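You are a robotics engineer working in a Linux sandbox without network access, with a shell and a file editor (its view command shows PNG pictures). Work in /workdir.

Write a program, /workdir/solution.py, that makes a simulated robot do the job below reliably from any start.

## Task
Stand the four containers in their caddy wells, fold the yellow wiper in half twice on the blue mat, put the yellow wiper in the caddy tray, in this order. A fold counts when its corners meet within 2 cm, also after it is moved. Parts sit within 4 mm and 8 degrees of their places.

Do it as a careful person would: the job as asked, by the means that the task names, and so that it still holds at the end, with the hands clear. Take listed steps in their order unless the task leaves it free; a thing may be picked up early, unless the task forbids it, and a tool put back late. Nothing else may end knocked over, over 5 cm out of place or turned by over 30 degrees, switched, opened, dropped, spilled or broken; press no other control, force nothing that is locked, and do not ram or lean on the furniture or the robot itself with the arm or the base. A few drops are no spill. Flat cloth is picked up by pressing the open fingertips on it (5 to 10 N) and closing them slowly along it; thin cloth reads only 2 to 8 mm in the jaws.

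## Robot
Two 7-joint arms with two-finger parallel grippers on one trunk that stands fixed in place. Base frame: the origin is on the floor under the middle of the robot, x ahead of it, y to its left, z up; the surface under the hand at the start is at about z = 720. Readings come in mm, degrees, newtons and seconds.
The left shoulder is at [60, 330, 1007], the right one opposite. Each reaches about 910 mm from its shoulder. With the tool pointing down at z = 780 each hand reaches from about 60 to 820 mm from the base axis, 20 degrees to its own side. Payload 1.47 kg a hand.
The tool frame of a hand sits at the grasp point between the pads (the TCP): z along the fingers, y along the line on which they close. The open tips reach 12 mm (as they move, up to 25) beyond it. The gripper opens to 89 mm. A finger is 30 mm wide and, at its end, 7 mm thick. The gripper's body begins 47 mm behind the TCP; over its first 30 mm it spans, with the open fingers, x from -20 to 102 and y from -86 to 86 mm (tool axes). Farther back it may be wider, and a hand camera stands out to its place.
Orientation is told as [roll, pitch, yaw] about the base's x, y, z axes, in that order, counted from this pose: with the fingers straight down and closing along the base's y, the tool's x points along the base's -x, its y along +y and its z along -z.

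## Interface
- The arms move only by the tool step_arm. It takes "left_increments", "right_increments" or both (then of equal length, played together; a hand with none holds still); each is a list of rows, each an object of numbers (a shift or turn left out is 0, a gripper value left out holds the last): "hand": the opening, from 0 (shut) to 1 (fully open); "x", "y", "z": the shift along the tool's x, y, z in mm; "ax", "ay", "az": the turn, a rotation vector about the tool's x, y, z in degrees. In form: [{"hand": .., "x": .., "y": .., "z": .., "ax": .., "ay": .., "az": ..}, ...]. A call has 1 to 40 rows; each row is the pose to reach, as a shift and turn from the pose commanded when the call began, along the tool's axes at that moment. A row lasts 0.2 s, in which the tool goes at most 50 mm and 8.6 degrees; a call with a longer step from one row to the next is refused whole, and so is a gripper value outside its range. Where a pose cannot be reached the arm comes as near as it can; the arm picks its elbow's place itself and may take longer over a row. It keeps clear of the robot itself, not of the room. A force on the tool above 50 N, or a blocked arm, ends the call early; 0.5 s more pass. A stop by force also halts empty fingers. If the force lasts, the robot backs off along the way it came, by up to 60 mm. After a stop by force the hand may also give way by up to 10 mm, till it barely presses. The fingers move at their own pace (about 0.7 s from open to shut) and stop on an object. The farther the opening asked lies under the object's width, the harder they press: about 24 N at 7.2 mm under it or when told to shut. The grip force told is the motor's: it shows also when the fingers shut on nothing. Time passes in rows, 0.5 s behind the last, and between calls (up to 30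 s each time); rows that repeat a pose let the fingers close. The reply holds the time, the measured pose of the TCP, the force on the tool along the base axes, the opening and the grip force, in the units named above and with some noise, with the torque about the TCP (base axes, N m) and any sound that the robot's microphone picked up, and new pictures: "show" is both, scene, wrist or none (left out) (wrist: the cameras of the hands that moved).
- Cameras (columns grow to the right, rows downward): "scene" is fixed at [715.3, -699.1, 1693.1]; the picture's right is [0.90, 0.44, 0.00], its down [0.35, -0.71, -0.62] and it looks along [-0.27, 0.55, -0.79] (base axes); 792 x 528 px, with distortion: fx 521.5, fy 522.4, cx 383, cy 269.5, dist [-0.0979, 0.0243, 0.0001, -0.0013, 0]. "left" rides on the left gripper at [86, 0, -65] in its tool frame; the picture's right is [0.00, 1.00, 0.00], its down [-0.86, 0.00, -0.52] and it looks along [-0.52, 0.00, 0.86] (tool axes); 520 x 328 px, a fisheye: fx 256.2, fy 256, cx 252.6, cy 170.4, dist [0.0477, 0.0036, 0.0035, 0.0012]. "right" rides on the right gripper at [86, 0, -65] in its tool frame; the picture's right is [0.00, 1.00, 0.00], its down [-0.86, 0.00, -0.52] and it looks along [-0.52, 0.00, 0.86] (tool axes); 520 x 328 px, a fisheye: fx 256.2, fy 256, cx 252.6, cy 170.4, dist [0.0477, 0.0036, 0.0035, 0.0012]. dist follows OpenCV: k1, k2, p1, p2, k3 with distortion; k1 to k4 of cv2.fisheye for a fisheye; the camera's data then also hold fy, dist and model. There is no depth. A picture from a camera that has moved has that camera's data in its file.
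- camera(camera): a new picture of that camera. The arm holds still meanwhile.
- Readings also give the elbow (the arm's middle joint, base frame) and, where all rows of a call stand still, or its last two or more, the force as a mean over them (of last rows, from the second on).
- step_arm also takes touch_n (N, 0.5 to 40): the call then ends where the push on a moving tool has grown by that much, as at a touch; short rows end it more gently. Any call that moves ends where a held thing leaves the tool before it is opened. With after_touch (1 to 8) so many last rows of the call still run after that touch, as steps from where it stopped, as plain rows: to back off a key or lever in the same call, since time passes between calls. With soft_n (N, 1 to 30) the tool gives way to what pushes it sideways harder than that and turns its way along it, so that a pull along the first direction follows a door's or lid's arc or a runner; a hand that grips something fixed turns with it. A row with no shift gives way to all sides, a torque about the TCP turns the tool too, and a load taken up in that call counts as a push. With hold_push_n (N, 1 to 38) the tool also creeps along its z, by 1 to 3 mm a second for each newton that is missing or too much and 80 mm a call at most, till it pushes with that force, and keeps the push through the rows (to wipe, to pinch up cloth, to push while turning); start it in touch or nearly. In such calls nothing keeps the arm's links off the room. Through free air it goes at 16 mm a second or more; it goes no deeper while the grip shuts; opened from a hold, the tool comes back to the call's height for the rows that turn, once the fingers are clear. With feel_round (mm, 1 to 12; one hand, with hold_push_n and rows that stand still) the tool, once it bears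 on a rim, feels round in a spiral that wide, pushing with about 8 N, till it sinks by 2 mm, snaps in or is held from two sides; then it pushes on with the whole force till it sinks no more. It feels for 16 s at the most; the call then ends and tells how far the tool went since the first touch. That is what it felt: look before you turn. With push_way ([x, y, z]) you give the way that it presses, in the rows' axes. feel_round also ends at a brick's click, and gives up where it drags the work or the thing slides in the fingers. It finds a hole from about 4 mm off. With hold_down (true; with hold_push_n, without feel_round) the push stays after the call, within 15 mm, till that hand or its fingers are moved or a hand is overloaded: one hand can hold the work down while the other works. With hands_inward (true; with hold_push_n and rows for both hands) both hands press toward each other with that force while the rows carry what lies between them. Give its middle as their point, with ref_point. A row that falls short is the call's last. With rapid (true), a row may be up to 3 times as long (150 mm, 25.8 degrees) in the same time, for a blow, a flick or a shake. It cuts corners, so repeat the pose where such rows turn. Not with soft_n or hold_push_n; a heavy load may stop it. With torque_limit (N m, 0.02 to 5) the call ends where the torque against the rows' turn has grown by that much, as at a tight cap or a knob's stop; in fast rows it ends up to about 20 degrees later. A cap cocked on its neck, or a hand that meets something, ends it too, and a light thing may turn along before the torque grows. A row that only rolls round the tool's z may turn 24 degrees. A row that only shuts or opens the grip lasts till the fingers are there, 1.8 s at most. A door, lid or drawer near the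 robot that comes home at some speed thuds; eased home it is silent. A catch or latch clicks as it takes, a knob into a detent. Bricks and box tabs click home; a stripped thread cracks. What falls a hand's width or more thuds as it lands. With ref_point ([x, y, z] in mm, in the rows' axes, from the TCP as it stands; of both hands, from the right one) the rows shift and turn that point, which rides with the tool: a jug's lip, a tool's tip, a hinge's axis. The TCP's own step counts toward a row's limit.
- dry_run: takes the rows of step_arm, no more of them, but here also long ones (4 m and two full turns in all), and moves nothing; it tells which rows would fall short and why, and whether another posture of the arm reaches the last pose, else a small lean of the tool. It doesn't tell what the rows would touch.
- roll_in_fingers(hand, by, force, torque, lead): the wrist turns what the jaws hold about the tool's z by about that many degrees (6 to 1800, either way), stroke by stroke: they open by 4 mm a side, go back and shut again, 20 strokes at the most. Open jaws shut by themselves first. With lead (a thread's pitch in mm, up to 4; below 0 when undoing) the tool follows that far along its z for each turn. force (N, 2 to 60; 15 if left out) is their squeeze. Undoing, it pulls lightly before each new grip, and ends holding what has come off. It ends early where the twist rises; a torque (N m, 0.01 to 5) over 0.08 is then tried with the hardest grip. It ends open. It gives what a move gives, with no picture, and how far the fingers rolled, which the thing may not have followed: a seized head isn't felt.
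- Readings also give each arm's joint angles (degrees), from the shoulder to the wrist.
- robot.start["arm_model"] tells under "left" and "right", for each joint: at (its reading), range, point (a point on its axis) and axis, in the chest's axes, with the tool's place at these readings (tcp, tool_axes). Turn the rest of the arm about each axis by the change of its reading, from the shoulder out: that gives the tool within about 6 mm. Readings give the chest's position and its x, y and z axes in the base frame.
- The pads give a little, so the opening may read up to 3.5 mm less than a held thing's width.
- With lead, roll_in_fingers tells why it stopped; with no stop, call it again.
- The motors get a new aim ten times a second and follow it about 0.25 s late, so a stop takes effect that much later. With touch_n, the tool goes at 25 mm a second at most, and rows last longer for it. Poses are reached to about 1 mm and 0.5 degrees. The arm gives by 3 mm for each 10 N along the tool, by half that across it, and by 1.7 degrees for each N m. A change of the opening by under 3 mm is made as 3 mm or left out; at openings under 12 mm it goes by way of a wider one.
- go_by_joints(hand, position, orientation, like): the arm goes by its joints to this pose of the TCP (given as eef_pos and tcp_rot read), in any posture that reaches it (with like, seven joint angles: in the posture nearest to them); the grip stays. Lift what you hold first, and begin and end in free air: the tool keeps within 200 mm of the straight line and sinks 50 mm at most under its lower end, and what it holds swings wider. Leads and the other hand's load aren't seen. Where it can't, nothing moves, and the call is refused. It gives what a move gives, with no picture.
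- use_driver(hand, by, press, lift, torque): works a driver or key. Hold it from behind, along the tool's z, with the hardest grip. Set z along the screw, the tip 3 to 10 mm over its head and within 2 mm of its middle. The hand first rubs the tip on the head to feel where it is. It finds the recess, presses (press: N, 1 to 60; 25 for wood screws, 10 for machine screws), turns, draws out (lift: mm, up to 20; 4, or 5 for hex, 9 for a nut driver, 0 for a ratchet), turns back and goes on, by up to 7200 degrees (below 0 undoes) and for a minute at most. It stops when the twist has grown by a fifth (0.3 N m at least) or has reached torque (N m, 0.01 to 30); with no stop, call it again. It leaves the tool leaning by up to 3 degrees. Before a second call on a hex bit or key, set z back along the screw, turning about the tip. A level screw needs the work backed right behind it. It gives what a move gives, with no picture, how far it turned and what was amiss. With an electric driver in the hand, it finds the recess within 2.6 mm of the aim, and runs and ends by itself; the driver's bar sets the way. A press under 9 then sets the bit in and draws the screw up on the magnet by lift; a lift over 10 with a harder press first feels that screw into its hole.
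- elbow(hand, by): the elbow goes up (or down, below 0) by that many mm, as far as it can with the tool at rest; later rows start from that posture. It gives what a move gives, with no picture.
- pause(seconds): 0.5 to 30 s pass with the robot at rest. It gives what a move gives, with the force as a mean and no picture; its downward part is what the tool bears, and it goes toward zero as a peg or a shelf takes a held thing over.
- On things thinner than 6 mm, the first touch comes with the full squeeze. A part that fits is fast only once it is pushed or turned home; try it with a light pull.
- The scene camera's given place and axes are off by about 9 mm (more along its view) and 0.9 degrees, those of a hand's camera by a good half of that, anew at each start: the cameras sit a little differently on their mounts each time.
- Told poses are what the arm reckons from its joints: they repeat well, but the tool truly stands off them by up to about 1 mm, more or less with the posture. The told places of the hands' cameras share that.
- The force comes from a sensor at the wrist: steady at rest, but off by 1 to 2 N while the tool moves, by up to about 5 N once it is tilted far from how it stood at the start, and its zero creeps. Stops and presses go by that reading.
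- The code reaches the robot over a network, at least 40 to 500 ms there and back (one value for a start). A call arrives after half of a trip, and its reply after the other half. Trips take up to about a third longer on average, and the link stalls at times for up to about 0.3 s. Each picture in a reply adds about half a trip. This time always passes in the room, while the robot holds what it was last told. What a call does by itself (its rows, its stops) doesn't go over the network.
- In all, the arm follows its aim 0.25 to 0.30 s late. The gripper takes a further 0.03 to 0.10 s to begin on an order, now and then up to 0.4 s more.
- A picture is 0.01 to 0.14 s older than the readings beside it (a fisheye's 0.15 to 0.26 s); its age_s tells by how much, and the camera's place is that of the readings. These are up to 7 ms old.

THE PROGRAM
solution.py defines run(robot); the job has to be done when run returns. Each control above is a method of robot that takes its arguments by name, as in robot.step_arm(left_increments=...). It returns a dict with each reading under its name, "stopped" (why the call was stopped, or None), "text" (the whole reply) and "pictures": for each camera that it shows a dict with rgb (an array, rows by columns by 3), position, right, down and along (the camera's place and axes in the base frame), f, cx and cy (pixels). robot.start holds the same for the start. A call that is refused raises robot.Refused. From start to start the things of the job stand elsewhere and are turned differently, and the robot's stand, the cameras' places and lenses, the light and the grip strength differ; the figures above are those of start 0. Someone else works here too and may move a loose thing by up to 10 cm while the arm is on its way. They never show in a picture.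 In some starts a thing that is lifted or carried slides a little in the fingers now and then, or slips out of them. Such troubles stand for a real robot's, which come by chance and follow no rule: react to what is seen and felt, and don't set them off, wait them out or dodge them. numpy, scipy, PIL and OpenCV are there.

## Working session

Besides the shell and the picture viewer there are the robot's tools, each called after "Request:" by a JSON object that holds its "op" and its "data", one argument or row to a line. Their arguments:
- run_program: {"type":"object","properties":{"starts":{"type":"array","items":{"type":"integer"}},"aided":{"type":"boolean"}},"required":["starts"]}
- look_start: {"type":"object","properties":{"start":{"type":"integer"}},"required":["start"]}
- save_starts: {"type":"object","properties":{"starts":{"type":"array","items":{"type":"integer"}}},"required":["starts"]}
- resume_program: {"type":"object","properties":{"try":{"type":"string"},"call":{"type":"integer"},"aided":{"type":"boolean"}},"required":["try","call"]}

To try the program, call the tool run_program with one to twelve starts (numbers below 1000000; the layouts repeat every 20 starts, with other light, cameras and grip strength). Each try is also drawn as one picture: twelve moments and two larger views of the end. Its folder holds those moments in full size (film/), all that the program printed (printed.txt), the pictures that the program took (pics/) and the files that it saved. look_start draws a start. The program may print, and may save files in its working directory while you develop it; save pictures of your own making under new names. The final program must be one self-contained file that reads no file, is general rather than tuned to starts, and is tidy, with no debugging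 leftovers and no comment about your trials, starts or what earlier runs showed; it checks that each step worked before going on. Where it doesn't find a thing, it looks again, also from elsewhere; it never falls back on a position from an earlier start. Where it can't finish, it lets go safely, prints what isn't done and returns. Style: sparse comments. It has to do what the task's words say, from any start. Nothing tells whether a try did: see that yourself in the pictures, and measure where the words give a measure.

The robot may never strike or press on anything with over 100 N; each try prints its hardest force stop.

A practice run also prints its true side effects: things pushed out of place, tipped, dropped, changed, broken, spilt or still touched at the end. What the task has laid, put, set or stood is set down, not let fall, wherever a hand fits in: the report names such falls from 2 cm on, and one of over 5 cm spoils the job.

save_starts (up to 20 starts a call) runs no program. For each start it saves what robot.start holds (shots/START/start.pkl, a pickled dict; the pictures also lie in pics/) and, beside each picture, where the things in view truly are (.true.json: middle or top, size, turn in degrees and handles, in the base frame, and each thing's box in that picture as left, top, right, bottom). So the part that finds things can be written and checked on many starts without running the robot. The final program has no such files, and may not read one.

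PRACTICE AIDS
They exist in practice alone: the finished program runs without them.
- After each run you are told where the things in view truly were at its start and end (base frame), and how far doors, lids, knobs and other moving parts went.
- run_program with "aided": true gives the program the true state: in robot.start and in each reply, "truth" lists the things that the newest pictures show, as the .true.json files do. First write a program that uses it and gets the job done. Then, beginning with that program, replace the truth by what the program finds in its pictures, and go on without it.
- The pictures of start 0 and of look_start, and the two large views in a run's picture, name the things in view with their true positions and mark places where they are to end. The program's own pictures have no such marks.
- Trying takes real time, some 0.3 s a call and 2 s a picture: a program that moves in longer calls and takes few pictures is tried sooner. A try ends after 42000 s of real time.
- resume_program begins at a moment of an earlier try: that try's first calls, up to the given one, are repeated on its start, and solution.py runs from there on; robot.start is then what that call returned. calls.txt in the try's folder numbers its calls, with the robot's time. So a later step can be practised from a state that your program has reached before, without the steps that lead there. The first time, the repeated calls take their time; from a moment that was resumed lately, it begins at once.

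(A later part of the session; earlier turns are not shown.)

```bash
cd /workdir; cat src/p2_vision.py
```

```text
# ---------------------------------------------------------------- seeing

MAT_COLOUR = np.array([100.0, 130.0, 166.0])
UP = np.array([0.0, 0.0, 1.0])

# body: the height of its wide part; bands and lid: (height, radius, colour) on the side and on top;
# well: its place from the tray's middle.
Container = namedtuple("Container", "name radius height body grasp bands lid well rim_radius")
VIAL = Container("lens fluid vial", 11.5, 88, 88, 81, ((16, 11.5, "warm"), (42, 11.5, "white"), (79, 11, "orange")),
                 (88, 11, "orange"), (139.5, 20.0), 13.7)
SWABS = Container("swab canister", 16.5, 106, 106, 86, ((25, 15.7, "white"), (48, 15.7, "white"), (98, 16.5, "green")),
                  (106, 16.3, "green"), (139.5, -95.8), 18.0)
DUSTER = Container("duster can", 20.5, 125, 125, 92,
                   ((20, 20.5, "red"), (52, 20.5, "white"), (93, 20.5, "red"), (116, 17.5, "dark")),
                   (125, 17.5, "grey"), (139.5, -35.9), 22.9)
RINSE = Container("rinse bottle", 25.5, 140, 90, 96, ((18, 25.5, "white"), (85, 25.5, "white"), (110, 12.6, "blue")),
                  (117, 12.6, "blue"), (139.5, 81.7), 28.1)
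CONTAINERS = (VIAL, SWABS, DUSTER, RINSE)
WELL_TOP, TRAY_TOP, CADDY_FLOOR = 754.0, 741.3, 724.0
TRAY_HALF = np.array([101.4, 115.7])


def plane_grid(centre, half, step):
    """Points of a top view whose rows run along x and whose columns run along y."""
    hx, hy = np.broadcast_to(half, 2)
    xs, ys = np.arange(-hx, hx + 1e-6, step), np.arange(-hy, hy + 1e-6, step)
    return np.stack(np.meshgrid(xs, ys, indexing="ij"), -1) + centre


def turned(points, angle):
    return np.asarray(points) @ np.array([heading(angle), heading(angle + 90)])


def peak_offsets(profiles, offsets):
    """Place and height of each profile's peak, between the samples."""
    best = np.clip(profiles.argmax(1), 1, len(offsets) - 2)
    a, b, c = (profiles[np.arange(len(best)), best + k] for k in (-1, 0, 1))
    shift = np.clip((a - c) / np.minimum(2 * (a - 2 * b + c), -1e-9), -1, 1)
    return offsets[best] + shift * (offsets[1] - offsets[0]), b


def blueness(view):
    r, b = view.rgb[..., 0], view.rgb[..., 2]
    return cv2.GaussianBlur((b - r) / (b + r + 20), (0, 0), 1.0)


def white_balance(view):
    """The gains that give the bluest wide area of a picture the mat's hue."""
    lit = (view.rgb.min(-1) > 40) & (view.rgb.max(-1) < 252)
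    blue = blueness(view)[lit]
    gain = MAT_COLOUR / np.median(view.rgb[lit][blue > np.percentile(blue, 90) - 0.03], axis=0)
    return gain / gain[1]


def mat_colour(view):
    blue = blueness(view) > 0.17
    return np.median(view.rgb[blue], axis=0) if blue.sum() > 2000 else MAT_COLOUR


def colour_maps(view):
    """Which pixels have which colour, judged against the mat's own."""
    gain = MAT_COLOUR * [0.85, 0.96, 1.02] / mat_colour(view)
    gain = gain.mean() * (gain / gain.mean()) ** 0.7
    hsv = cv2.cvtColor(cv2.GaussianBlur(view.rgb * gain / 255, (0, 0), 0.7).astype(np.float32), cv2.COLOR_RGB2HSV)
    hue, sat, value = wrap(hsv[..., 0] - 150) + 150, hsv[..., 1], hsv[..., 2]
    mat_hue = cv2.cvtColor((mat_colour(view) * gain / 255).astype(np.float32)[None, None], cv2.COLOR_RGB2HSV)[0, 0, 0]
    maps = {"red": (hue < 11) & (sat > 0.35),
            "orange": (hue > 9) & (hue < np.where(view.picture["rgb"][..., 0] > 250, 44, 37)) & (sat > 0.26) & (value > 0.25),
            "warm": (hue < 37) & (sat > 0.15) | (value < 0.25),
            "green": (hue > 95) & (hue < 175) & (sat > 0.27) & (value > 0.15),
            "blue": (hue < 255) & ((hue > 205) & (sat > 0.63) | (hue > mat_hue + 8) & (sat > 0.25)),
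            "white": (sat < 0.33) & (value > 0.36),
            "grey": (sat < 0.3) & (value < 0.8),
            "dark": (sat < 0.45) & (value < 0.42),
            "yellow": (hue > 39) & (hue < 75) & (sat > 0.42) & (value > 0.15)}
    return {name: cv2.GaussianBlur(m.astype(np.float32), (0, 0), 1.0) for name, m in maps.items()}


def mat_edge_pixels(view, middle, turn, search):
    """Pixels on the mat's near and far edge, each with the sign of its side."""
    colour = mat_colour(view)
    chroma = cv2.GaussianBlur((view.rgb[..., 2] - view.rgb[..., 0]) / (colour[2] - colour[0]), (0, 0), 0.8)
    offsets = np.arange(-search, search + 0.1, 0.5)
    pixels, sides = [np.zeros((0, 2))], [np.zeros(0)]
    for side in (-1, 1):
        out = side * heading(turn)
        line = [middle, 0] + out * MAT_DEPTH / 2 + np.arange(-800, 800, 8)[:, None] * heading(turn + 90)
        line = line[view.sees(lift(line, MAT_Z), 14) & (norm(line - view.origin[:2]) < 1.7 * (view.origin[2] - MAT_Z))]
        if not len(line):
            continue
        across = lift(line[:, None] + offsets[:, None] * out, MAT_Z)
        where, _ = peak_offsets(-ndimage.gaussian_filter1d(view.sample(chroma, across), 3, order=1), offsets)
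        edge = line + where[:, None] * out
        inner, outer = (view.sample(chroma, lift(edge + d * out, MAT_Z)) for d in (-7, 7))
        good = (inner > 0.55) & (np.abs(outer) < 0.4 * inner) & (np.abs(where) < search - 1)
        pixels.append(view.project(lift(edge[good], MAT_Z)))
        sides.append(np.full(good.sum(), side))
    return np.concatenate(pixels), np.concatenate(sides)


def find_mat(views):
    """The x of the mat's middle, roughly."""
    grid = plane_grid([550, 0], (450, 600), 3.0)
    steps = 0
    for view in views:
        blue = view.sample(np.where(blueness(view) > 0.15, 2, 1).astype(np.float32), lift(grid, MAT_Z))
        steps = steps + ((blue[4:] - blue[:-4]) * (blue[4:] * blue[:-4] > 0.9)).sum(1)
    span = int(round(MAT_DEPTH / 3))
    score = ndimage.gaussian_filter1d(steps[:-span] - steps[span:], 2)
    return grid[score.argmax() + 2, 0, 0] + MAT_DEPTH / 2


def caddy_rims(caddy):
    """Points on the rims of the wells and the tray, with their normals; caddy is the tray's x, y and turn."""
    ring, along = heading(np.arange(0, 360, 12)).T, np.linspace(-0.85, 0.85, 20)
    points = [lift(c.well + ring * c.rim_radius, WELL_TOP) for c in CONTAINERS]
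    normals = [ring] * len(CONTAINERS)
    for out in heading(np.arange(0, 360, 90)).T:
        points.append(lift((out + along[:, None] * out[::-1]) * TRAY_HALF, TRAY_TOP))
        normals.append(np.tile(out, (len(along), 1)))
    points = np.concatenate(points)
    return lift(turned(points[:, :2], caddy[2]) + caddy[:2], points[:, 2]), turned(np.concatenate(normals), caddy[2])


def rim_pixels(view, caddy, search):
    """Which of the rim points show as a bright line nearby, and at which pixels."""
    points, normals = caddy_rims(caddy)
    offsets = np.arange(-search - 3, search + 3.1, 0.25)
    across = points[:, None] + offsets[:, None] * lift(normals, 0)[:, None]
    profiles = view.sample(np.log(view.rgb[..., 0] + 5), across)
    ridge = -ndimage.gaussian_filter1d(profiles, 5, order=2)
    where, strength = peak_offsets(ridge[:, 10:-10], offsets[10:-10])
    found = points + where[:, None] * lift(normals, 0)
    good = ((strength > 0.001) & (np.abs(where) < search) & view.sees(points, 8)
            & (np.abs(view.sample(blueness(view), found)) < 0.16) & (profiles.min(1) > 3.3))
    return good, view.project(found)


def rim_errors(view, caddy, good, pixels):
    points, normals = caddy_rims(caddy)
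    return ((view.on_plane(pixels, points[:, 2]) - points[:, :2]) * normals).sum(1)[good]


def fit_caddy(view, caddy, slack=1.2):
    """The caddy's pose near a guess, and the share of its rims that lie within the slack of where that pose has them."""
    for search in (slack + 2.8, slack + 1.3):
        good, pixels = rim_pixels(view, caddy, search)
        start = np.array(caddy, float)
        caddy = least_squares(lambda p: np.r_[(p - start) / 10, rim_errors(view, p, good, pixels)], start,
                              loss="soft_l1", f_scale=0.5).x
    return caddy, np.sum(np.abs(rim_errors(view, caddy, good, pixels)) < slack) / len(good)


def find_caddy(view, centre, half, slack=1.2):
    """Search for the rims around a plain tray; gives the best pose and its share of rims."""
    grid, size = plane_grid(centre, np.add(half, 190), 2.0), 95
    grey = np.log(view.rgb[..., 1] + 5)
    ridges = []
    for z in (WELL_TOP, TRAY_TOP):
        top = view.sample(grey, lift(grid, z))
        ridge = np.clip(top - cv2.medianBlur(top, 5), 0, 0.1)
        ridges.append(cv2.GaussianBlur(ridge * (view.sample(blueness(view), lift(grid, z)) < 0.16), (0, 0), 1.0))
    speckle = ndimage.uniform_filter(ridges[1], 70)[size:-size, size:-size]
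    guesses = []
    for turn in np.arange(-30, 31, 2.5):
        points, _ = caddy_rims(np.array([0, 0, turn]))
        score = -len(points) * speckle
        for ridge, z in zip(ridges, (WELL_TOP, TRAY_TOP)):
            pattern = np.zeros((2 * size + 1,) * 2, np.float32)
            cells = np.clip(np.round(points[points[:, 2] == z, :2] / 2).astype(int) + size, 0, 2 * size)
            pattern[cells[:, 0], cells[:, 1]] = 1
            score = score + cv2.matchTemplate(ridge, pattern, cv2.TM_CCORR)
        i, j = np.unravel_index(score.argmax(), score.shape)
        guesses.append((score.max(), *grid[i + size, j + size], turn))
    return max((fit_caddy(view, np.array(g[1:]), slack) for g in sorted(guesses)[-3:]), key=lambda fit: fit[1])


def calibrate(views, middle, caddy):
    """Fit both camera mounts so that the mat's edges and the caddy's rims agree in all views."""
    guess = np.r_[np.zeros(12), middle, 0.0, caddy]
    spread = np.tile([4.0, 4.0, 5.0, 0.5, 0.5, 0.5], 2)
    mount = {"left": slice(0, 6), "right": slice(6, 12)}
    for search, rim_search in ((22, 0), (9, 0), (5, 4), (5, 2.5)):
        edges = [(v, h, *mat_edge_pixels(v, guess[12], guess[13], search)) for h in HANDS for v in views[h]]
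        if rim_search == 4:
            guess[14:] = find_caddy(views["right"][0], guess[14:16], 20, 2.0)[0]
        rims = [(v, *rim_pixels(v, guess[14:], rim_search)) for v in views["right"] if rim_search]

        def errors(p):
            parts = [p[:12] / spread, (p[14:] - caddy) / 50]
            for view, hand, pixels, sides in edges:
                view.remount(p[mount[hand]])
                points = view.on_plane(pixels, MAT_Z)
                weight = 250 / norm(lift(points, MAT_Z) - view.origin)
                parts.append(((points - [p[12], 0]) @ heading(p[13]) - sides * MAT_DEPTH / 2) * weight)
            return np.concatenate(parts + [rim_errors(v, p[14:], good, uv) for v, good, uv in rims])

        guess = least_squares(errors, guess, loss="soft_l1", f_scale=0.7).x
        left_over = errors(guess)[15:]
    if len(left_over) < 300 or np.median(np.abs(left_over)) > 1.0 or fit_caddy(views["right"][0], guess[14:])[1] < 0.35:
        raise Trouble("the mat's edges and the caddy's rims are not clear")
    return {h: guess[mount[h]] for h in HANDS}, guess[12], guess[14:]


def facing(view, feet, axis):
    """For containers on these feet: unit vectors across the axis, toward the camera and sideways, and the distance."""
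    toward = view.origin - feet
    toward = toward - (toward @ axis)[:, None] * axis
    distance = np.maximum(norm(toward), 1e-3)
    toward = toward / distance[:, None]
    return toward[:, None], np.cross(axis, toward)[:, None], distance[:, None]


def colour_score(view, maps, container, feet, axis=UP):
    """How well the colours at each place are those of the container, from 0 to 1."""
    toward, sideways, distance = facing(view, feet, axis)
    around = np.radians([-45.0, 0.0, 45.0])[:, None]
    total = weight = 0
    for height, radius, colour in container.bands:
        points = (feet[:, None] + (height + 5 * around) * axis
                  + radius * (np.cos(around) * toward + np.sin(around) * sideways))
        open_to_view = np.clip((distance[:, 0] - radius) / (0.25 * norm(view.origin - points[:, 1])), 0.05, 1)
        share = open_to_view * (1 if colour in ("white", "warm", "dark") else 2)
        total, weight = total + share * view.sample(maps[colour], points).mean(1), weight + share
    if axis is UP:
        height, radius, colour = container.lid
        around = np.radians([0.0, 90.0, 180.0, 270.0])[:, None]
        points = feet[:, None] + height * axis + 0.7 * radius * (np.cos(around) * toward + np.sin(around) * sideways)
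        share = 0.5 if colour == "grey" else 1.2
        total, weight = total + share * view.sample(maps[colour], points).mean(1), weight + share
    return total / weight


def outline_score(view, container, feet, axis=UP):
    """How sharply the picture changes across the outline that the container would have at each place."""
    toward, sideways, distance = facing(view, feet, axis)
    gap = 1.2 * norm(view.origin - feet.mean(0) - 60 * axis) / view.picture["f"]
    points, steps = [], []
    radius = container.bands[0][1]
    cosine = np.clip(radius / distance, 0, 1)[..., None]
    for side, height in itertools.product((-1, 1), np.linspace(8, 0.62 * container.height, 12)):
        out = cosine * toward + side * np.sqrt(1 - cosine ** 2) * sideways
        points.append(feet[:, None] + height * axis + radius * out)
        steps.append(out * gap)
    around = np.radians(np.arange(0, 360, 15))[:, None]
    out = np.cos(around) * toward + np.sin(around) * sideways
    points.append(feet[:, None] + container.lid[0] * axis + container.lid[1] * out)
    steps.append(out * gap)
    points, steps = np.concatenate(points, 1), np.concatenate(steps, 1)
    image = cv2.GaussianBlur(np.log(view.rgb + 15), (0, 0), 0.8)
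    change = norm(view.sample(image, points + steps) - view.sample(image, points - steps))
    return np.sqrt(change * view.sees(points, 4)).mean(1)


def best_point(grid, score):
    i, j = np.unravel_index(score.argmax(), score.shape)
    return np.array([peak_offsets(score[None, :, j], grid[:, j, 0])[0][0],
                     peak_offsets(score[None, i, :], grid[i, :, 1])[0][0]])


def find_upright(views, container, centre, half, z=MAT_Z):
    """Where the container stands, and how well its colours fit in the best view."""
    maps = [colour_maps(v) for v in views]
    grid = plane_grid(centre, half, 4.0)
    feet = lift(grid, z).reshape(-1, 3)
    score = sum(colour_score(v, m, container, feet) ** 3 for v, m in zip(views, maps))
    spot = best_point(grid, ndimage.gaussian_filter(score.reshape(grid.shape[:2]), 0.8))
    for half, step in ((8, 1.0), (1.5, 0.5)):
        grid = plane_grid(spot, half, step)
        feet = lift(grid, z).reshape(-1, 3)
        fits = [colour_score(v, m, container, feet) for v, m in zip(views, maps)]
        score = sum(outline_score(v, container, feet) * (fit.max() > 0.5) + 0.15 * fit for v, fit in zip(views, fits))
        spot = best_point(grid, score.reshape(grid.shape[:2]))
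    return spot, max(colour_score(v, m, container, lift([spot], z))[0] for v, m in zip(views, maps))


def likeness(views, maps, container, feet, axis=UP):
    """How well colours and outline together fit the container at each place."""
    return np.mean([colour_score(v, m, container, feet, axis) ** 3 + 2 * outline_score(v, container, feet, axis)
                    for v, m in zip(views, maps)], 0)


def resting(container, middles, angle, tilt=0.0, z=MAT_Z):
    """The feet and the axis of a container that lies at these places, flat or propped up at one end."""
    level, rise = heading(tilt)
    axis = lift(level * heading(angle), rise)
    foot = max(container.radius * level - min(container.body * rise, 0), -container.height * rise)
    return lift(middles - axis[:2] * container.height / 2, z + foot), axis


def find_lying(views, container, centre, half):
    """The middle and heading (foot to top) of a lying container and how well its colours fit, 0 if it rather stands."""
    maps = [colour_maps(v) for v in views]

    def colours(feet, axis):
        return [colour_score(v, m, container, feet, axis) for v, m in zip(views, maps)]

    def search(grid, angles, tilts, pivot=0.0, rough=False):
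        best = (-1.0,)
        for angle, tilt in itertools.product(angles, tilts):
            middles = grid.reshape(-1, 2) - pivot * heading(angle)
            rest = resting(container, middles, angle, tilt)
            score = np.power(colours(*rest), 3).sum(0) if rough else likeness(views, maps, container, *rest)
            best = max(best, (score.max() - abs(tilt) / 200, *middles[score.argmax()], angle, tilt))
        return np.array(best[1:3]), *best[3:]

    middle, angle, _ = search(plane_grid(centre, half, 8.0), np.arange(0, 360, 12), [0], rough=True)
    # Anything pale beside the cap has the colour of a white body, so the outline decides which way it points.
    cap = container.bands[-1][0] - container.height / 2
    middle, angle, tilt = search(plane_grid(middle + cap * heading(angle), 45, 3.0), np.arange(0, 360, 6), (0, -22, 22), cap)
    middle, angle, tilt = search(plane_grid(middle, 12, 2.0), angle + np.arange(-6, 7, 2), tilt + np.array([-11, 0, 11]))
    if container is VIAL:
        # Its glass has the hue of its cap, but is darker.
        foot, axis = resting(container, middle, angle, tilt)
        warmth = cv2.GaussianBlur(views[-1].rgb[..., 0] - views[-1].rgb[..., 2], (0, 0), 2)
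        if np.diff(views[-1].sample(warmth, foot + np.outer([10, 78], axis))) < 0:
            angle, tilt = (angle + 180) % 360, -tilt
    middle, angle, tilt = search(plane_grid(middle, 8, 1.0), angle + np.arange(-2, 2.1), [tilt])
    lying, standing = resting(container, middle[None], angle, tilt), lift([find_upright(views, container, middle, 90)[0]], MAT_Z)
    lies = likeness(views, maps, container, *lying) > likeness(views, maps, container, standing)
    note("  likeness", likeness(views, maps, container, *lying)[0], likeness(views, maps, container, standing)[0], tilt)  #D
    return middle, angle, np.max(colours(*lying) * lies)


# ---------------------------------------------------------------- seeing the wiper

CLOTH = 296.0
Corner = namedtuple("Corner", "tip legs quality")


def is_cloth(view, points, palest):
    """A mask of the points of a grid at which the wiper's yellow shows."""
    r, g, b = cv2.split(view.sample(view.rgb, points))
    warm = np.minimum(r, g)
    mask = ((warm - b) / (warm + b + 20) > palest) & (g > 0.68 * r)
    return cv2.morphologyEx(mask.astype(np.uint8), cv2.MORPH_OPEN, np.ones((3, 3), np.uint8))


class Outline:
    """The wiper's outline on the mat, as points 1 mm apart that run counterclockwise."""

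    def __init__(self, view, centre, near_edge, z=MAT_Z + 2, palest=0.2):
        grid = plane_grid(centre, (260, 420), 1.0)
        mask = is_cloth(view, lift(grid, z), palest) & (grid[..., 0] > near_edge - 25)
        contours = cv2.findContours(mask, cv2.RETR_EXTERNAL, cv2.CHAIN_APPROX_NONE)[0]
        contour = max(contours, key=cv2.contourArea, default=None)
        if contour is None or cv2.contourArea(contour) < 1500:
            raise Trouble("the wiper is not in view")
        self.origin = grid[0, 0]
        self.shade = cv2.GaussianBlur(np.log(view.sample(view.rgb[..., :2].min(-1), lift(grid, z)) + 10), (0, 0), 1.5)
        self.mask = cv2.drawContours(np.zeros_like(mask), [contour], 0, 1, -1)
        self.middle, self.depth = grid[self.mask > 0].mean(0), ndimage.distance_transform_edt(self.mask)
        line = ndimage.gaussian_filter1d(contour[:, 0, ::-1].astype(float), 1.5, axis=0, mode="wrap") + self.origin
        if cv2.contourArea(line.astype(np.float32), True) < 0:
            line = line[::-1]
        length = np.r_[0, np.cumsum(norm(np.diff(line, axis=0)))]
        self.points = np.stack([np.interp(np.arange(length[-1]), length, c) for c in line.T], -1)
        self.view, self.z = view, z

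    def shown(self, points, border):
        return self.view.sees(lift(points, self.z), border)

    def at(self, image, points):
        return ndimage.map_coordinates(image, np.moveaxis(points - self.origin, -1, 0), order=1)

    def corners(self):
        """Tips of the outline, rated by how much they look like a bare corner of the cloth."""
        points, count = self.points, len(self.points)
        ahead, behind = np.roll(points, -22, 0) - points, np.roll(points, 22, 0) - points
        opening = (bearing(behind.T) - bearing(ahead.T)) % 360
        found = []
        for i in np.flatnonzero((opening == ndimage.minimum_filter1d(opening, 31, mode="wrap")) & (opening < 135)):
            legs, anchors, bent = [], [], 0
            for way in (1, -1):
                leg = points[(i + way * np.arange(6, 36)) % count]
                _, spread, axes = np.linalg.svd(leg - leg.mean(0), full_matrices=False)
                legs.append(axes[0] * np.sign(axes[0] @ (leg[-1] - leg[0])))
                anchors.append(leg.mean(0))
                bent = max(bent, spread[1] / np.sqrt(len(leg)))
            legs = np.array(legs)
            angle = (bearing(legs[1]) - bearing(legs[0])) % 360
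            if not 25 < angle < 150:
                continue
            tip = anchors[0] + legs[0] * np.linalg.solve((legs * [[1], [-1]]).T, anchors[1] - anchors[0])[0]
            blunt = norm(tip - points[i])
            patch = self.at(self.shade, tip + plane_grid([22, 22], 16, 2.0) @ legs)
            flaws = np.array([(angle - 90) / 22, bent / 1.2, max(blunt - 2.5, 0) / 4, patch.std() / 0.12])
            found.append(Corner(tip if blunt < 8 else points[i], legs, 1 / (1 + flaws @ flaws)))
        return sorted(found, key=lambda corner: -corner.quality)

    def tips(self, direction):
        """The outermost tips on either side, of corners that point this way."""
        return self.points[(self.points @ heading(direction + np.array([-30, 30]))).argmax(0)]

    def is_plain(self, tip, direction):
        """Whether the cloth near a tip is free of the shadow and the bulges that a corner turned in under it makes."""
        inside = plane_grid([36, 36], 18, 2.0).reshape(-1, 2)
        inside = tip + turned(inside[inside.sum(1) < 88], direction + 135)
        shade = self.at(self.shade, np.vstack([inside[0], inside[self.shown(inside, 9)]]))
        ahead, behind = np.roll(self.points, -10, 0) - self.points, self.points - np.roll(self.points, 10, 0)
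        bends, left = wrap(bearing(ahead.T) - bearing(behind.T)), (self.points - tip) @ heading(direction + 90) > 0
        near = (np.abs(norm(self.points - tip) - 55) < 31) & self.shown(self.points, 22)
        waves = sum(np.ptp(np.r_[0, bends[near & side]]) for side in (left, ~left))
        note("  PLAIN", np.ptp(shade), waves)  #D
        return np.ptp(shade) < 0.24 and waves < 50

    def setback(self, tip, direction):
        """How far behind a tip the top layer ends, where its edge shows as a dark line."""
        depths, slopes, steps = np.meshgrid(np.arange(4.0, 40), np.linspace(-0.25, 0.25, 11), np.arange(8.0, 50, 2))
        found = 0
        for side in (-45, 45):
            along, out = heading(direction + side), heading(direction - side)
            lines = tip - steps[..., None] * along - (depths + slopes * steps)[..., None] * out
            outer, line, inner = (self.at(self.shade, lines + way * out) for way in (3.5, 0, -3.5))
            dark = np.median((np.minimum(outer, inner) - line) * (self.at(self.depth, lines) > 5), -1).max(0)
            if dark.max() > 0.025:
                found = max(found, depths[0, dark.argmax(), 0])
        return found

    def rectangle(self):
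        """The middle, turn (within 45 degrees) and size of the rectangle that the outline's straight parts lie on."""
        points = self.points
        normals = bearing((np.roll(points, -8, 0) - np.roll(points, 8, 0)).T) - 90
        turn = np.degrees(np.angle(np.exp(4j * np.radians(normals)).sum())) / 4
        for width in (6.0, 3.0, 2.0):
            weights = np.exp(-(wrap(normals - turn, 90) / width) ** 2) + 1e-9
            turn += np.average(wrap(normals - turn, 90), weights=weights)
        local = turned(points - self.middle, -turn)
        middle = self.middle + turned((np.percentile(local, 8, 0) + np.percentile(local, 92, 0)) / 2, turn)
        reach = np.array([np.median(self.extent(middle, turn + a, np.linspace(-50, 50, 11))) for a in (0, 90, 180, 270)])
        note("  rect", middle, turn, reach[:2] + reach[2:])  #D
        return middle + turned((reach[:2] - reach[2:]) / 2, turn), turn, reach[:2] + reach[2:]

    def extent(self, start, direction, offsets):
        """How far the wiper reaches in a direction, along lines at these offsets to its left."""
        steps = np.arange(0, 330, 0.5)
        lines = start + np.asarray(offsets)[:, None, None] * heading(direction + 90) + steps[:, None] * heading(direction)
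        inside = self.at(self.mask.astype(np.float32), lines) > 0.5
        return np.where(inside.any(1), steps[-1] - steps[inside[:, ::-1].argmax(1)], 0)
```

```bash
cd /workdir; python3 dev/sum.py 142 | grep -v '^  [PM]' | cut -c1-1100
```

```text
== 40: seated 4 t285 near274
 | l q0.0 c0:46 w8.1 | b64 r q0.9 c2:1 w3.1 g277 | b68 l q1.3 c1:2 w2.1 g252 | b70 !(the wiper cannot be taken where it lies 435.50) | l q0.3 c1:3 w7.3 w6.8 w2.1 | b77 r q0.7 c3:5 w2.3 g345 | b75 lD q1.2 c2:2 w3.1 g226 | b46 | b52 !(the wiper lies in a bundle 665.90) | l q0.6 c1:4 w7.5 w7.5 w7.5 | b52 !(the wiper lies in a bundle 761.50) | l q0.8 c3:95 w6.8 w9.9 w7.3 | b60 !(the wiper cannot be taken where it lies 842.90) | lD q0.5 c2:122 w5.2 w7.3 w6.0 | b40 !(the wiper lies in a bundle 936.80) | l q0.5 c1:7 w7.3 w6.0 w3.6 | b53 !(the wiper lies in a bundle 1030.80) | lD q1.1 c3:5 w6.0 w3.6 | b63 r q0.7 c1:6 w2.9 g316 | b86 l q1.3 c0:2 w2.9 g236 | b97 r q1.0 c3:2 w2.3 g249 | lD q1.2 c2:3 w2.9 | b57 r q0.5 c0:4 w3.1 g377 | RESULT timeup
== 41: seated 4 t172 near224
 | l q0.0 c0:28 w8.3 | b58 r q1.3 c2:3 w2.5 g278 | b94 l q1.3 c1:1 w2.5 g234 | m286/284/281 FLAT t311
 w2.5,2.5 strip flaw 4.2 [[149,-1,3],[147,0,1],[-150,-1,2],[-146,2,3]] 5.50 w5.0,4.0 pinched v44 [[121,69,2],[118,70,1],[-114,74,2],[-97,79,3]]
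 | rD q1.0 c2:1 w2.5 | b63 l q0.6 c2:99 w3.6 g278 | b92 r q1.3 c2:1 w2.5 g295 | b61 l q0.3 c1:100 w5.8 w4.0 g297 | b67 l q0.6 c3:8 w2.9 g199 | b93 r q1.2 c0:41 w4.0 g226 | b69 !(the wiper cannot be taken where it lies 730.90) | lD q1.3 c1:2 w1.1 w2.2 | b86 r q0.0 c3:82 w2.5 g299 | b96 r q1.0 c2:2 w8.3 w5.0 g219 | b83 l q1.3 c3:2 w2.5 g241 | b94 r q0.8 c1:55 w2.9 g339 | b92 l q1.3 c0:0 w3.2 g240 | m286/281/252 w10.8,6.1 | m285/292/293 FLAT t1093
 w2.5,2.5 strip flaw 6.2 [[141,2,3],[-133,-8,29],[-152,1,1],[144,5,1]] 7 w5.0,4.3 pinched v78 [[113,73,3],[-91,64,29],[-111,71,1],[114,76,1]]
 | lD q1.0 c2:1 w2.5 | b94 r q1.1 c2:5 w2.9 g217 | m290/275/267 w2.5,2.5 | m291/291/294 FLAT t1300
 w7.9,4.3 w2.5,2.9 strip flaw 12.8 [[156,-10,5],[137,4,2],[-152,0,17],[-141,6,1]] !(the first fold is uneven 1360.40) | RESULT timeup
== 42: !(the swab canister did not go into its well ) !(the swab canister cannot be taken where it lies ) seated 4 t380 near325
 | l q0.0 c3:6 w2.0 | b75 r q0.8 c1:2 w2.3 g377 | b79 lD q1.3 c0:2 w3.2 g241 | b54 | b64 r q0.5 c3:6 w9.2 w2.9 g200 | b56 !(the wiper cannot be taken where it lies 645.50) | lD q0.5 c1:167 w7.2 w6.0 w6.0 | b58 !(the wiper cannot be taken where it lies 737.30) | lD q1.2 c3:2 w5.6 w5.2 w6.0 | b54 !(the wiper lies in a bundle 842.80) | lD q0.5 c1:179 w10.8 w10.8 w10.0 | b58 r q1.2 c3:2 w6.0 w2.3 g217 | b67 l q1.1 c0:2 w2.3 g258 | m290/279/273 FLAT t1068
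 w2.3,2.3 strip flaw 2.7 [[151,-1,5],[145,0,4],[-149,1,5],[-146,0,1]] 7 w4.4,6.4 pinched v88 [[114,76,6],[103,78,2],[-116,74,4],[-112,73,1]]
 | lD q1.0 c2:9 w5.2 w2.3 | b65 r q0.0 c3:42 w6.4 g307 | b96 r q1.3 c3:1 w2.0 g221 | RESULT timeup
== 43: seated 4 t236 near274
 | l q0.0 c0:39 w7.1 | b67 r q0.8 c1:122 w5.6 w3.2 g245 | m289/189/16 w4.1,7.7 | lD q0.8 c0:30 w6.5 w6.0 w2.4 | b48 !(the wiper lies in a bundle 495.60) | lD q0.8 c2:12 w2.0 | b77 r q1.0 c2:124 w3.2 g226 | b72 l q0.9 c2:4 w2.4 g261 | b64 r q0.5 c0:7 w3.6 g224 | b72 l q0.6 c2:37 w5.6 w6.0 w7.7 g317 | b62 r q0.0 c0:67 w7.7 g254 | b68 r q0.1 c0:9 w3.2 g308 | !(a pleat does not come out 936.30) | lD q1.3 c1:2 w2.4 | b85 r q1.2 c0:2 w2.7 g237 | m287/269/265 w8.3,6.0 | m290/288/287 FLAT t1096
 w2.4,2.4 strip flaw 3.1 [[-148,0,2],[-149,-1,1],[149,0,3],[148,1,5]] 5.50 w5.6,4.1 pinched v69 [[-116,71,2],[-117,70,1],[117,74,3],[116,74,4]]
 | RESULT timeup
== 44: seated 4 t240 near273
 | l q0.0 c0:37 w6.8 | b94 r q0.9 c2:2 w2.9 g328 | b76 l q1.2 c1:1 w2.3 g252 | m288/282/276 FLAT t386
 w2.3,2.3 strip flaw 5.1 [[152,0,4],[141,1,1],[-152,-4,5],[-141,2,9]] 7 w10.8,3.6 w9.5,4.0 w10.8,11.2 pinched v54 [[118,71,4],[114,72,1],[-113,76,3],[-105,76,8]]
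 | lD q1.0 c0:7 w3.2 | b42 !(the wiper lies in a bundle 559.50) | lD q1.2 c0:4 w5.6 w2.9 | b69 r q1.2 c1:110 w9.2 w4.3 g221 | b45 | b63 l q1.0 c0:118 w2.9 g239 | b63 r q0.1 c2:12 w5.6 w6.8 w3.6 g256 | b44 | b66 r q1.2 c3:0 w2.3 g297 | b102 l q1.2 c2:2 w2.9 g249 | b101 r q1.3 c1:1 w2.3 g247 | b93 l q0.6 c0:18 w2.3 g226 | b102 r q1.3 c3:42 w5.6 w2.3 g249 | b67 l q0.3 c0:38 w7.6 w7.2 g209 | !(a pleat does not come out 1209.00) | lD q1.2 c2:2 w2.9 | b75 r q0.6 c0:73 w4.3 w7.2 w5.6 g300 | RESULT timeup
== 45: seated 4 t236 near275
 | l q0.0 c0:37 w8.8 | b59 r q0.0 c2:36 w7.1 g195 | b68 l q1.2 c3:2 w2.4 g205 | b117 r q1.2 c0:2 w2.4 g229 | b99 l q1.3 c1:2 w2.4 g232 | b85 r q0.1 c3:37 w4.4 w4.8 g282 | b83 r q1.2 c0:2 w2.7 g216 | m282/215/181 w2.4,2.4 | lD q1.3 c0:3 w2.4 | b65 r q0.0 c3:69 w7.7 g316 | b94 r q1.2 c3:3 w6.5 w2.7 g212 | b99 l q1.3 c2:4 w2.4 g222 | b110 r q1.2 c1:3 w2.0 g253 <stopped in row 5 (right hand): the held thing left the tool; the commanded pose is now the measured on> !(a move ended early (stopped in row 5 (right hand): the held ) | lD q1.3 c0:2 w2.7 | b58 r q0.7 c1:107 w5.6 w7.1 w3.2 g226 | m283/252/162 w2.7,2.4 | l q0.8 c1:8 w2.4 | b97 r q1.1 c2:4 w2.4 g232 | m291/275/258 w2.4,2.4 | m292/292/295 FLAT t1161
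 w2.4,2.4 strip flaw 2.1 [[149,2,4],[144,-4,16],[-146,1,12],[-147,1,2]] 5.50 w5.3,4.1 pinched v79 [[111,80,5],[102,76,16],[-93,84,15],[-112,77,1]]
 | RESULT timeup
== 46: <stopped in row 5 (right hand): the held thing left the tool; the commanded pose is now the measured on> !(a move ended early (stopped in row 5 (right hand): the held ) <stopped in row 6 (right hand): the held thing left the tool; the commanded pose is now the measured on> !(a move ended early (stopped in row 6 (right hand): the held ) seated 4 t362 near224
 | l q0.0 c0:44 w5.2 | b77 r q0.9 c1:5 w2.0 g256 | b65 l q1.3 c0:2 w2.5 g241 | m292/283/276 FLAT t529
 w2.5,2.5 strip flaw 2.9 [[150,0,3],[-149,0,1],[-148,1,3],[147,-1,4]] 7 w5.2,3.5 pinched v59 [[121,71,2],[-112,72,1],[-112,73,2],[118,70,4]]
 | rD q1.0 c2:1 w5.5 w5.5 w3.2 | b44 !(the wiper lies in a bundle 780.50) | l q0.6 c3:5 w2.0 | b72 r q1.2 c2:1 w2.5 g244 | b117 l q1.3 c1:3 w2.5 g247 | b105 r q1.2 c0:1 w2.8 g242 | m288/252/223 w2.5,5.2 | m289/290/294 FLAT t1067
 w2.5,2.5 strip flaw 2.4 [[-147,1,2],[146,0,7],[149,0,1],[-149,-1,1]] 5.50 w6.0,3.5 pinched v81 [[-107,80,2],[105,81,7],[111,81,1],[-113,77,1]]
 | RESULT timeup
== 47: <stopped in row 2 (left hand): the held thing left the tool; the commanded pose is now the measured one> !(a move ended early (stopped in row 2 (left hand): the held t) !(the swab canister did not go into its well ) seated 4 t306 near275
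 | l q0.0 c0:36 w5.5 | b63 r q0.4 c2:5 w3.5 g253 | b74 l q0.5 c3:9 w2.5 g204 | b104 r q0.9 c1:3 w2.5 g360 | b86 lD q1.3 c0:1 w2.8 g220 | b60 !(the wiper cannot be taken where it lies 538.80) | lD q1.1 c3:1 w2.5 | b81 r q1.0 c2:3 w2.5 g209 | m285/276/272 w2.5,5.5 | m288/295/294 FLAT t678
 w2.5,2.5 strip flaw 2.0 [[149,0,4],[-148,-1,1],[-148,2,5],[147,0,5]] 5.50 w10.5,2.8 w4.8,3.5 pinched v76 [[116,64,4],[-118,72,1],[-115,75,5],[116,63,5]]
 | lD q1.0 c1:1 w2.5 | b63 r q0.7 c3:74 w6.5 w3.5 g239 | b39 | b49 !(the wiper lies in a bundle 966.00) | l q0.6 c0:11 w8.5 w3.2 | b56 r q0.6 c1:3 w0.0 w2.5 g224 | b107 l q1.3 c2:2 w2.8 g250 | b104 r q1.3 c1:2 w2.5 g230 | m290/245/195 w3.2,2.8 | m289/292/289 FLAT t1224
 w2.5,2.5 strip flaw 4.7 [[-149,-3,5],[-144,1,3],[149,2,11],[145,1,5]] 7 w5.2,5.2 pinched v101 [[-111,67,5],[-104,73,2],[118,70,9],[115,68,4]]
 | RESULT timeup
== 48: !(the lens fluid vial slipped ) !(the duster can slipped ) !(the duster can slipped ) seated 4 t360 near224
 | l q0.0 c3:22 w2.0 | b78 r q1.2 c1:2 w2.3 g325 | b103 l q1.3 c2:2 w2.3 g251 | m286/263/251 w2.3,2.3 | m292/291/289 FLAT t535
 w2.3,3.2 strip flaw 2.4 [[-150,-1,1],[-146,2,4],[150,-1,4],[145,0,1]] 7 w5.2,4.4 pinched v77 [[-114,74,1],[-97,80,4],[121,72,4],[117,72,1]]
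 | lD q1.0 c2:3 w1.2 w4.0 | b65 r q0.0 c0:63 w4.8 g309 | b92 r q1.3 c0:2 w3.6 g243 | b117 l q1.3 c3:3 w2.3 g243 | b111 r q1.2 c2:3 w2.3 g243 | b114 l q1.3 c1:0 w2.3 g246 | b101 r q1.3 c0:3 w3.2 g252 | !(a pleat does not come out 975.20) | lD q1.2 c3:3 w2.0 | b62 r q0.6 c1:1 w2.3 g368 | b81 lD q1.2 c2:2 w4.4 w4.0 g225 | b49 | b57 r q0.5 c3:5 w2.9 g218 | b61 l q0.5 c0:13 w13.3 w6.0 g227 | b48 !(the wiper lies in a bundle 1285.70) | l q0.7 c1:108 w3.2 | b51 !(the wiper lies in a bundle 1340.70) | lD q0.6 c3:119 w6.8 w4.4 w5.6 | RESULT timeup
== 49: seated 4 t224 near274
 | l q0.0 c0:36 w3.3 | b55 !(the wiper lies in a bundle 271.20) | l q0.8 c2:2 w3.3 | b83 r q1.2 c1:2 w2.3 g239 | m287/275/267 w6.9,5.9 | m290/288/293 FLAT t429
 w2.3,2.3 strip flaw 4.2 [[-149,-3,1],[-145,0,1],[151,1,5],[143,2,5]] 5.50 w5.0,4.0 pinched v56 [[-113,72,1],[-103,73,1],[120,68,5],[114,71,5]]
 | lD q1.0 c2:3 w2.3 | b59 r q1.2 c3:1 w2.3 g230 | b74 l q0.1 c1:34 w5.6 g265 | b88 l q1.3 c2:2 w3.6 g225 | b96 r q0.8 c0:48 w5.9 w5.3 w5.9 g268 | b65 r q0.2 c1:9 w3.6 g231 | b56 l q0.4 c2:9 w6.3 g235 | !(a pleat does not come out 947.20) | lD q1.0 c3:8 w2.0 <stopped in row 13 (left hand): the held thing left the tool; the commanded pose is now the measured on> !(a move ended early (stopped in row 13 (left hand): the held ) | l q0.4 c3:48 w9.9 w6.9 w8.2 | b84 r q1.0 c2:90 w3.6 g220 | b82 l q0.6 c0:23 w4.0 g269 | b53 | b70 r q0.6 c2:3 w2.6 g327 | b68 l q0.8 c1:6 w1.7 w0.7 !(the fingers gathered no cloth 1292.20) | lD q1.2 c1:6 w1.3 w2.0 | RESULT timeup
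== 50: <stopped in row 8 (right hand): the held thing left the tool; the commanded pose is now the measured on> !(a move ended early (stopped in row 8 (right hand): the held ) !(the duster can slipped ) !(the rinse bottle cannot be taken where it lies ) !(the rinse bottle cannot be taken where it lies ) !(the rinse bottle cannot be taken where it lies ) !(the rinse bottle cannot be taken where it lies ) !(the rinse bottle is not in the fingers ) !(the rinse bottle cannot be taken where it lies ) !(the rinse bottle cannot be taken where it lies ) !(the rinse bottle cannot be taken where it lies ) !(the rinse bottle cannot be taken where it lies ) !(the rinse bottle cannot be taken where it lies ) !(the rinse bottle cannot be taken where it lies ) seated 3 t624 near274
 RESULT False 630.50
== 51: !(the swab canister did not go into its well ) seated 4 t254 near225
 | l q0.0 c0:28 w7.2 | b58 r q1.0 c2:2 w2.4 g207 | b84 l q1.3 c3:3 w5.5 w5.5 g224 | m288/256/256 w4.3,4.8 | m291/293/291 FLAT t462
 w2.4,2.4 strip flaw 2.8 [[149,0,1],[-149,0,1],[-148,2,6],[148,-1,3]] 5.50 w5.2,6.0 pinched v57 [[113,79,1],[-117,71,1],[-115,73,6],[112,79,3]]
 | lD q1.0 c2:9 w5.5 w5.5 w2.4 | b59 r q0.0 c3:42 w6.0 g290 | b85 r q0.7 c0:1 w2.9 g336 | b85 l q1.2 c3:2 w2.4 g231 | m291/285/278 FLAT t794
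 w2.4,2.4 strip flaw 3.3 [[-152,0,1],[142,1,3],[150,1,7],[-139,-2,21]] 7 w6.5,3.6 pinched v69 [[-116,72,1],[111,70,2],[116,71,7],[-101,71,18]]
 | lD q1.0 c1:10 w4.3 w5.5 w5.2 | b81 r q0.0 c1:84 w2.4 g288 | b94 r q1.3 c0:2 w6.8 g185 | b98 l q1.3 c1:2 w2.4 g230 | b96 r q1.3 c2:2 w2.9 g232 | b93 l q1.1 c3:1 w2.4 g235 | b99 r q1.3 c0:3 w4.3 w2.4 g221 | !(a pleat does not come out 1279.60) | lD q1.2 c1:4 w1.9 | b69 r q1.0 c0:72 w5.2 g221 | RESULT timeup
```

```bash
cd /workdir; cat dev/cm.py dev/cn.py; grep -h "press\|lifted\|case\|try" runs/144_start41/log.txt runs/145_start41/log.txt | cut -c1-120 | head -90
```

```text
import sys,glob,cv2,numpy as np
# cm.py size pattern [pattern..] : one row of cloth top views per run folder
S=int(sys.argv[1]); rows=[]
for pat in sys.argv[2:]:
    pat,_,sl=pat.partition('@')
    for d in sorted(glob.glob('/workdir/runs/'+pat+('' if 'start' in pat else '_*'))):
        f=sorted(glob.glob(d+'/c*.png'))
        if sl: f=eval('f['+sl+']')
        ims=[cv2.resize(cv2.imread(x),(S,S),interpolation=cv2.INTER_AREA) for x in f]
        n=1560//S
        for i in range(0,len(ims),n):
            r=np.hstack((ims[i:i+n]+[ims[0]*0]*n)[:n]); cv2.putText(r,d.split('start')[-1],(3,S-5),0,.5,(255,0,255),2); rows.append(r)
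im=np.vstack(rows); w=np.flatnonzero(im.any((0,2))).max()+1
cv2.imwrite('/workdir/dev/m.png',im[:,:w])
import sys,glob,cv2,numpy as np
# cn.py size run:a-b run:n,n
S=int(sys.argv[1]); ims=[]
for a in sys.argv[2:]:
    r,ns=a.split(':')
    ns=range(int(ns.split('-')[0]),int(ns.split('-')[1])+1) if '-' in ns else map(int,ns.split(','))
    for n in ns:
        for f in glob.glob('/workdir/runs/%s/c%03d.png'%(r,n)):
            im=cv2.resize(cv2.imread(f),(S,S),interpolation=cv2.INTER_AREA); cv2.putText(im,r.split('start')[-1],(3,S-5),0,.5,(255,0,255),2); ims.append(im)
n=min(1560//S,len(ims))
while len(ims)%n: ims.append(ims[0]*0)
cv2.imwrite('/workdir/dev/m.png',np.vstack([np.hstack(ims[i:i+n]) for i in range(0,len(ims),n)]))
  press {'left': (1.1, 748.1)}
  press {'left': (0.0, 748.0)}
  press {'left': (1.1, 748.1)}
  press {'left': (3.2, 750.1)}
  press {'left': (1.1, 747.8)}
  press {'left': (2.2, 748.1)}
  press {'left': (4.3, 748.1)}
  press {'left': (2.5, 748.3)}
  press {'left': (0.0, 747.8)}
  press {'left': (2.2, 748.7)}
  press {'left': (2.2, 748.1)}
  press {'left': (2.2, 748.4)}
  press {'left': (2.2, 748.1)}
  press {'left': (7.6, 748.5)}
  press {'left': (2.5, 748.3)}
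  press {'left': (2.2, 748.0)}
  press {'left': (0.0, 747.9)}
  press {'left': (5.8, 748.6)}
  press {'left': (7.9, 749.4)}
  press {'left': (3.6, 748.6)}
```

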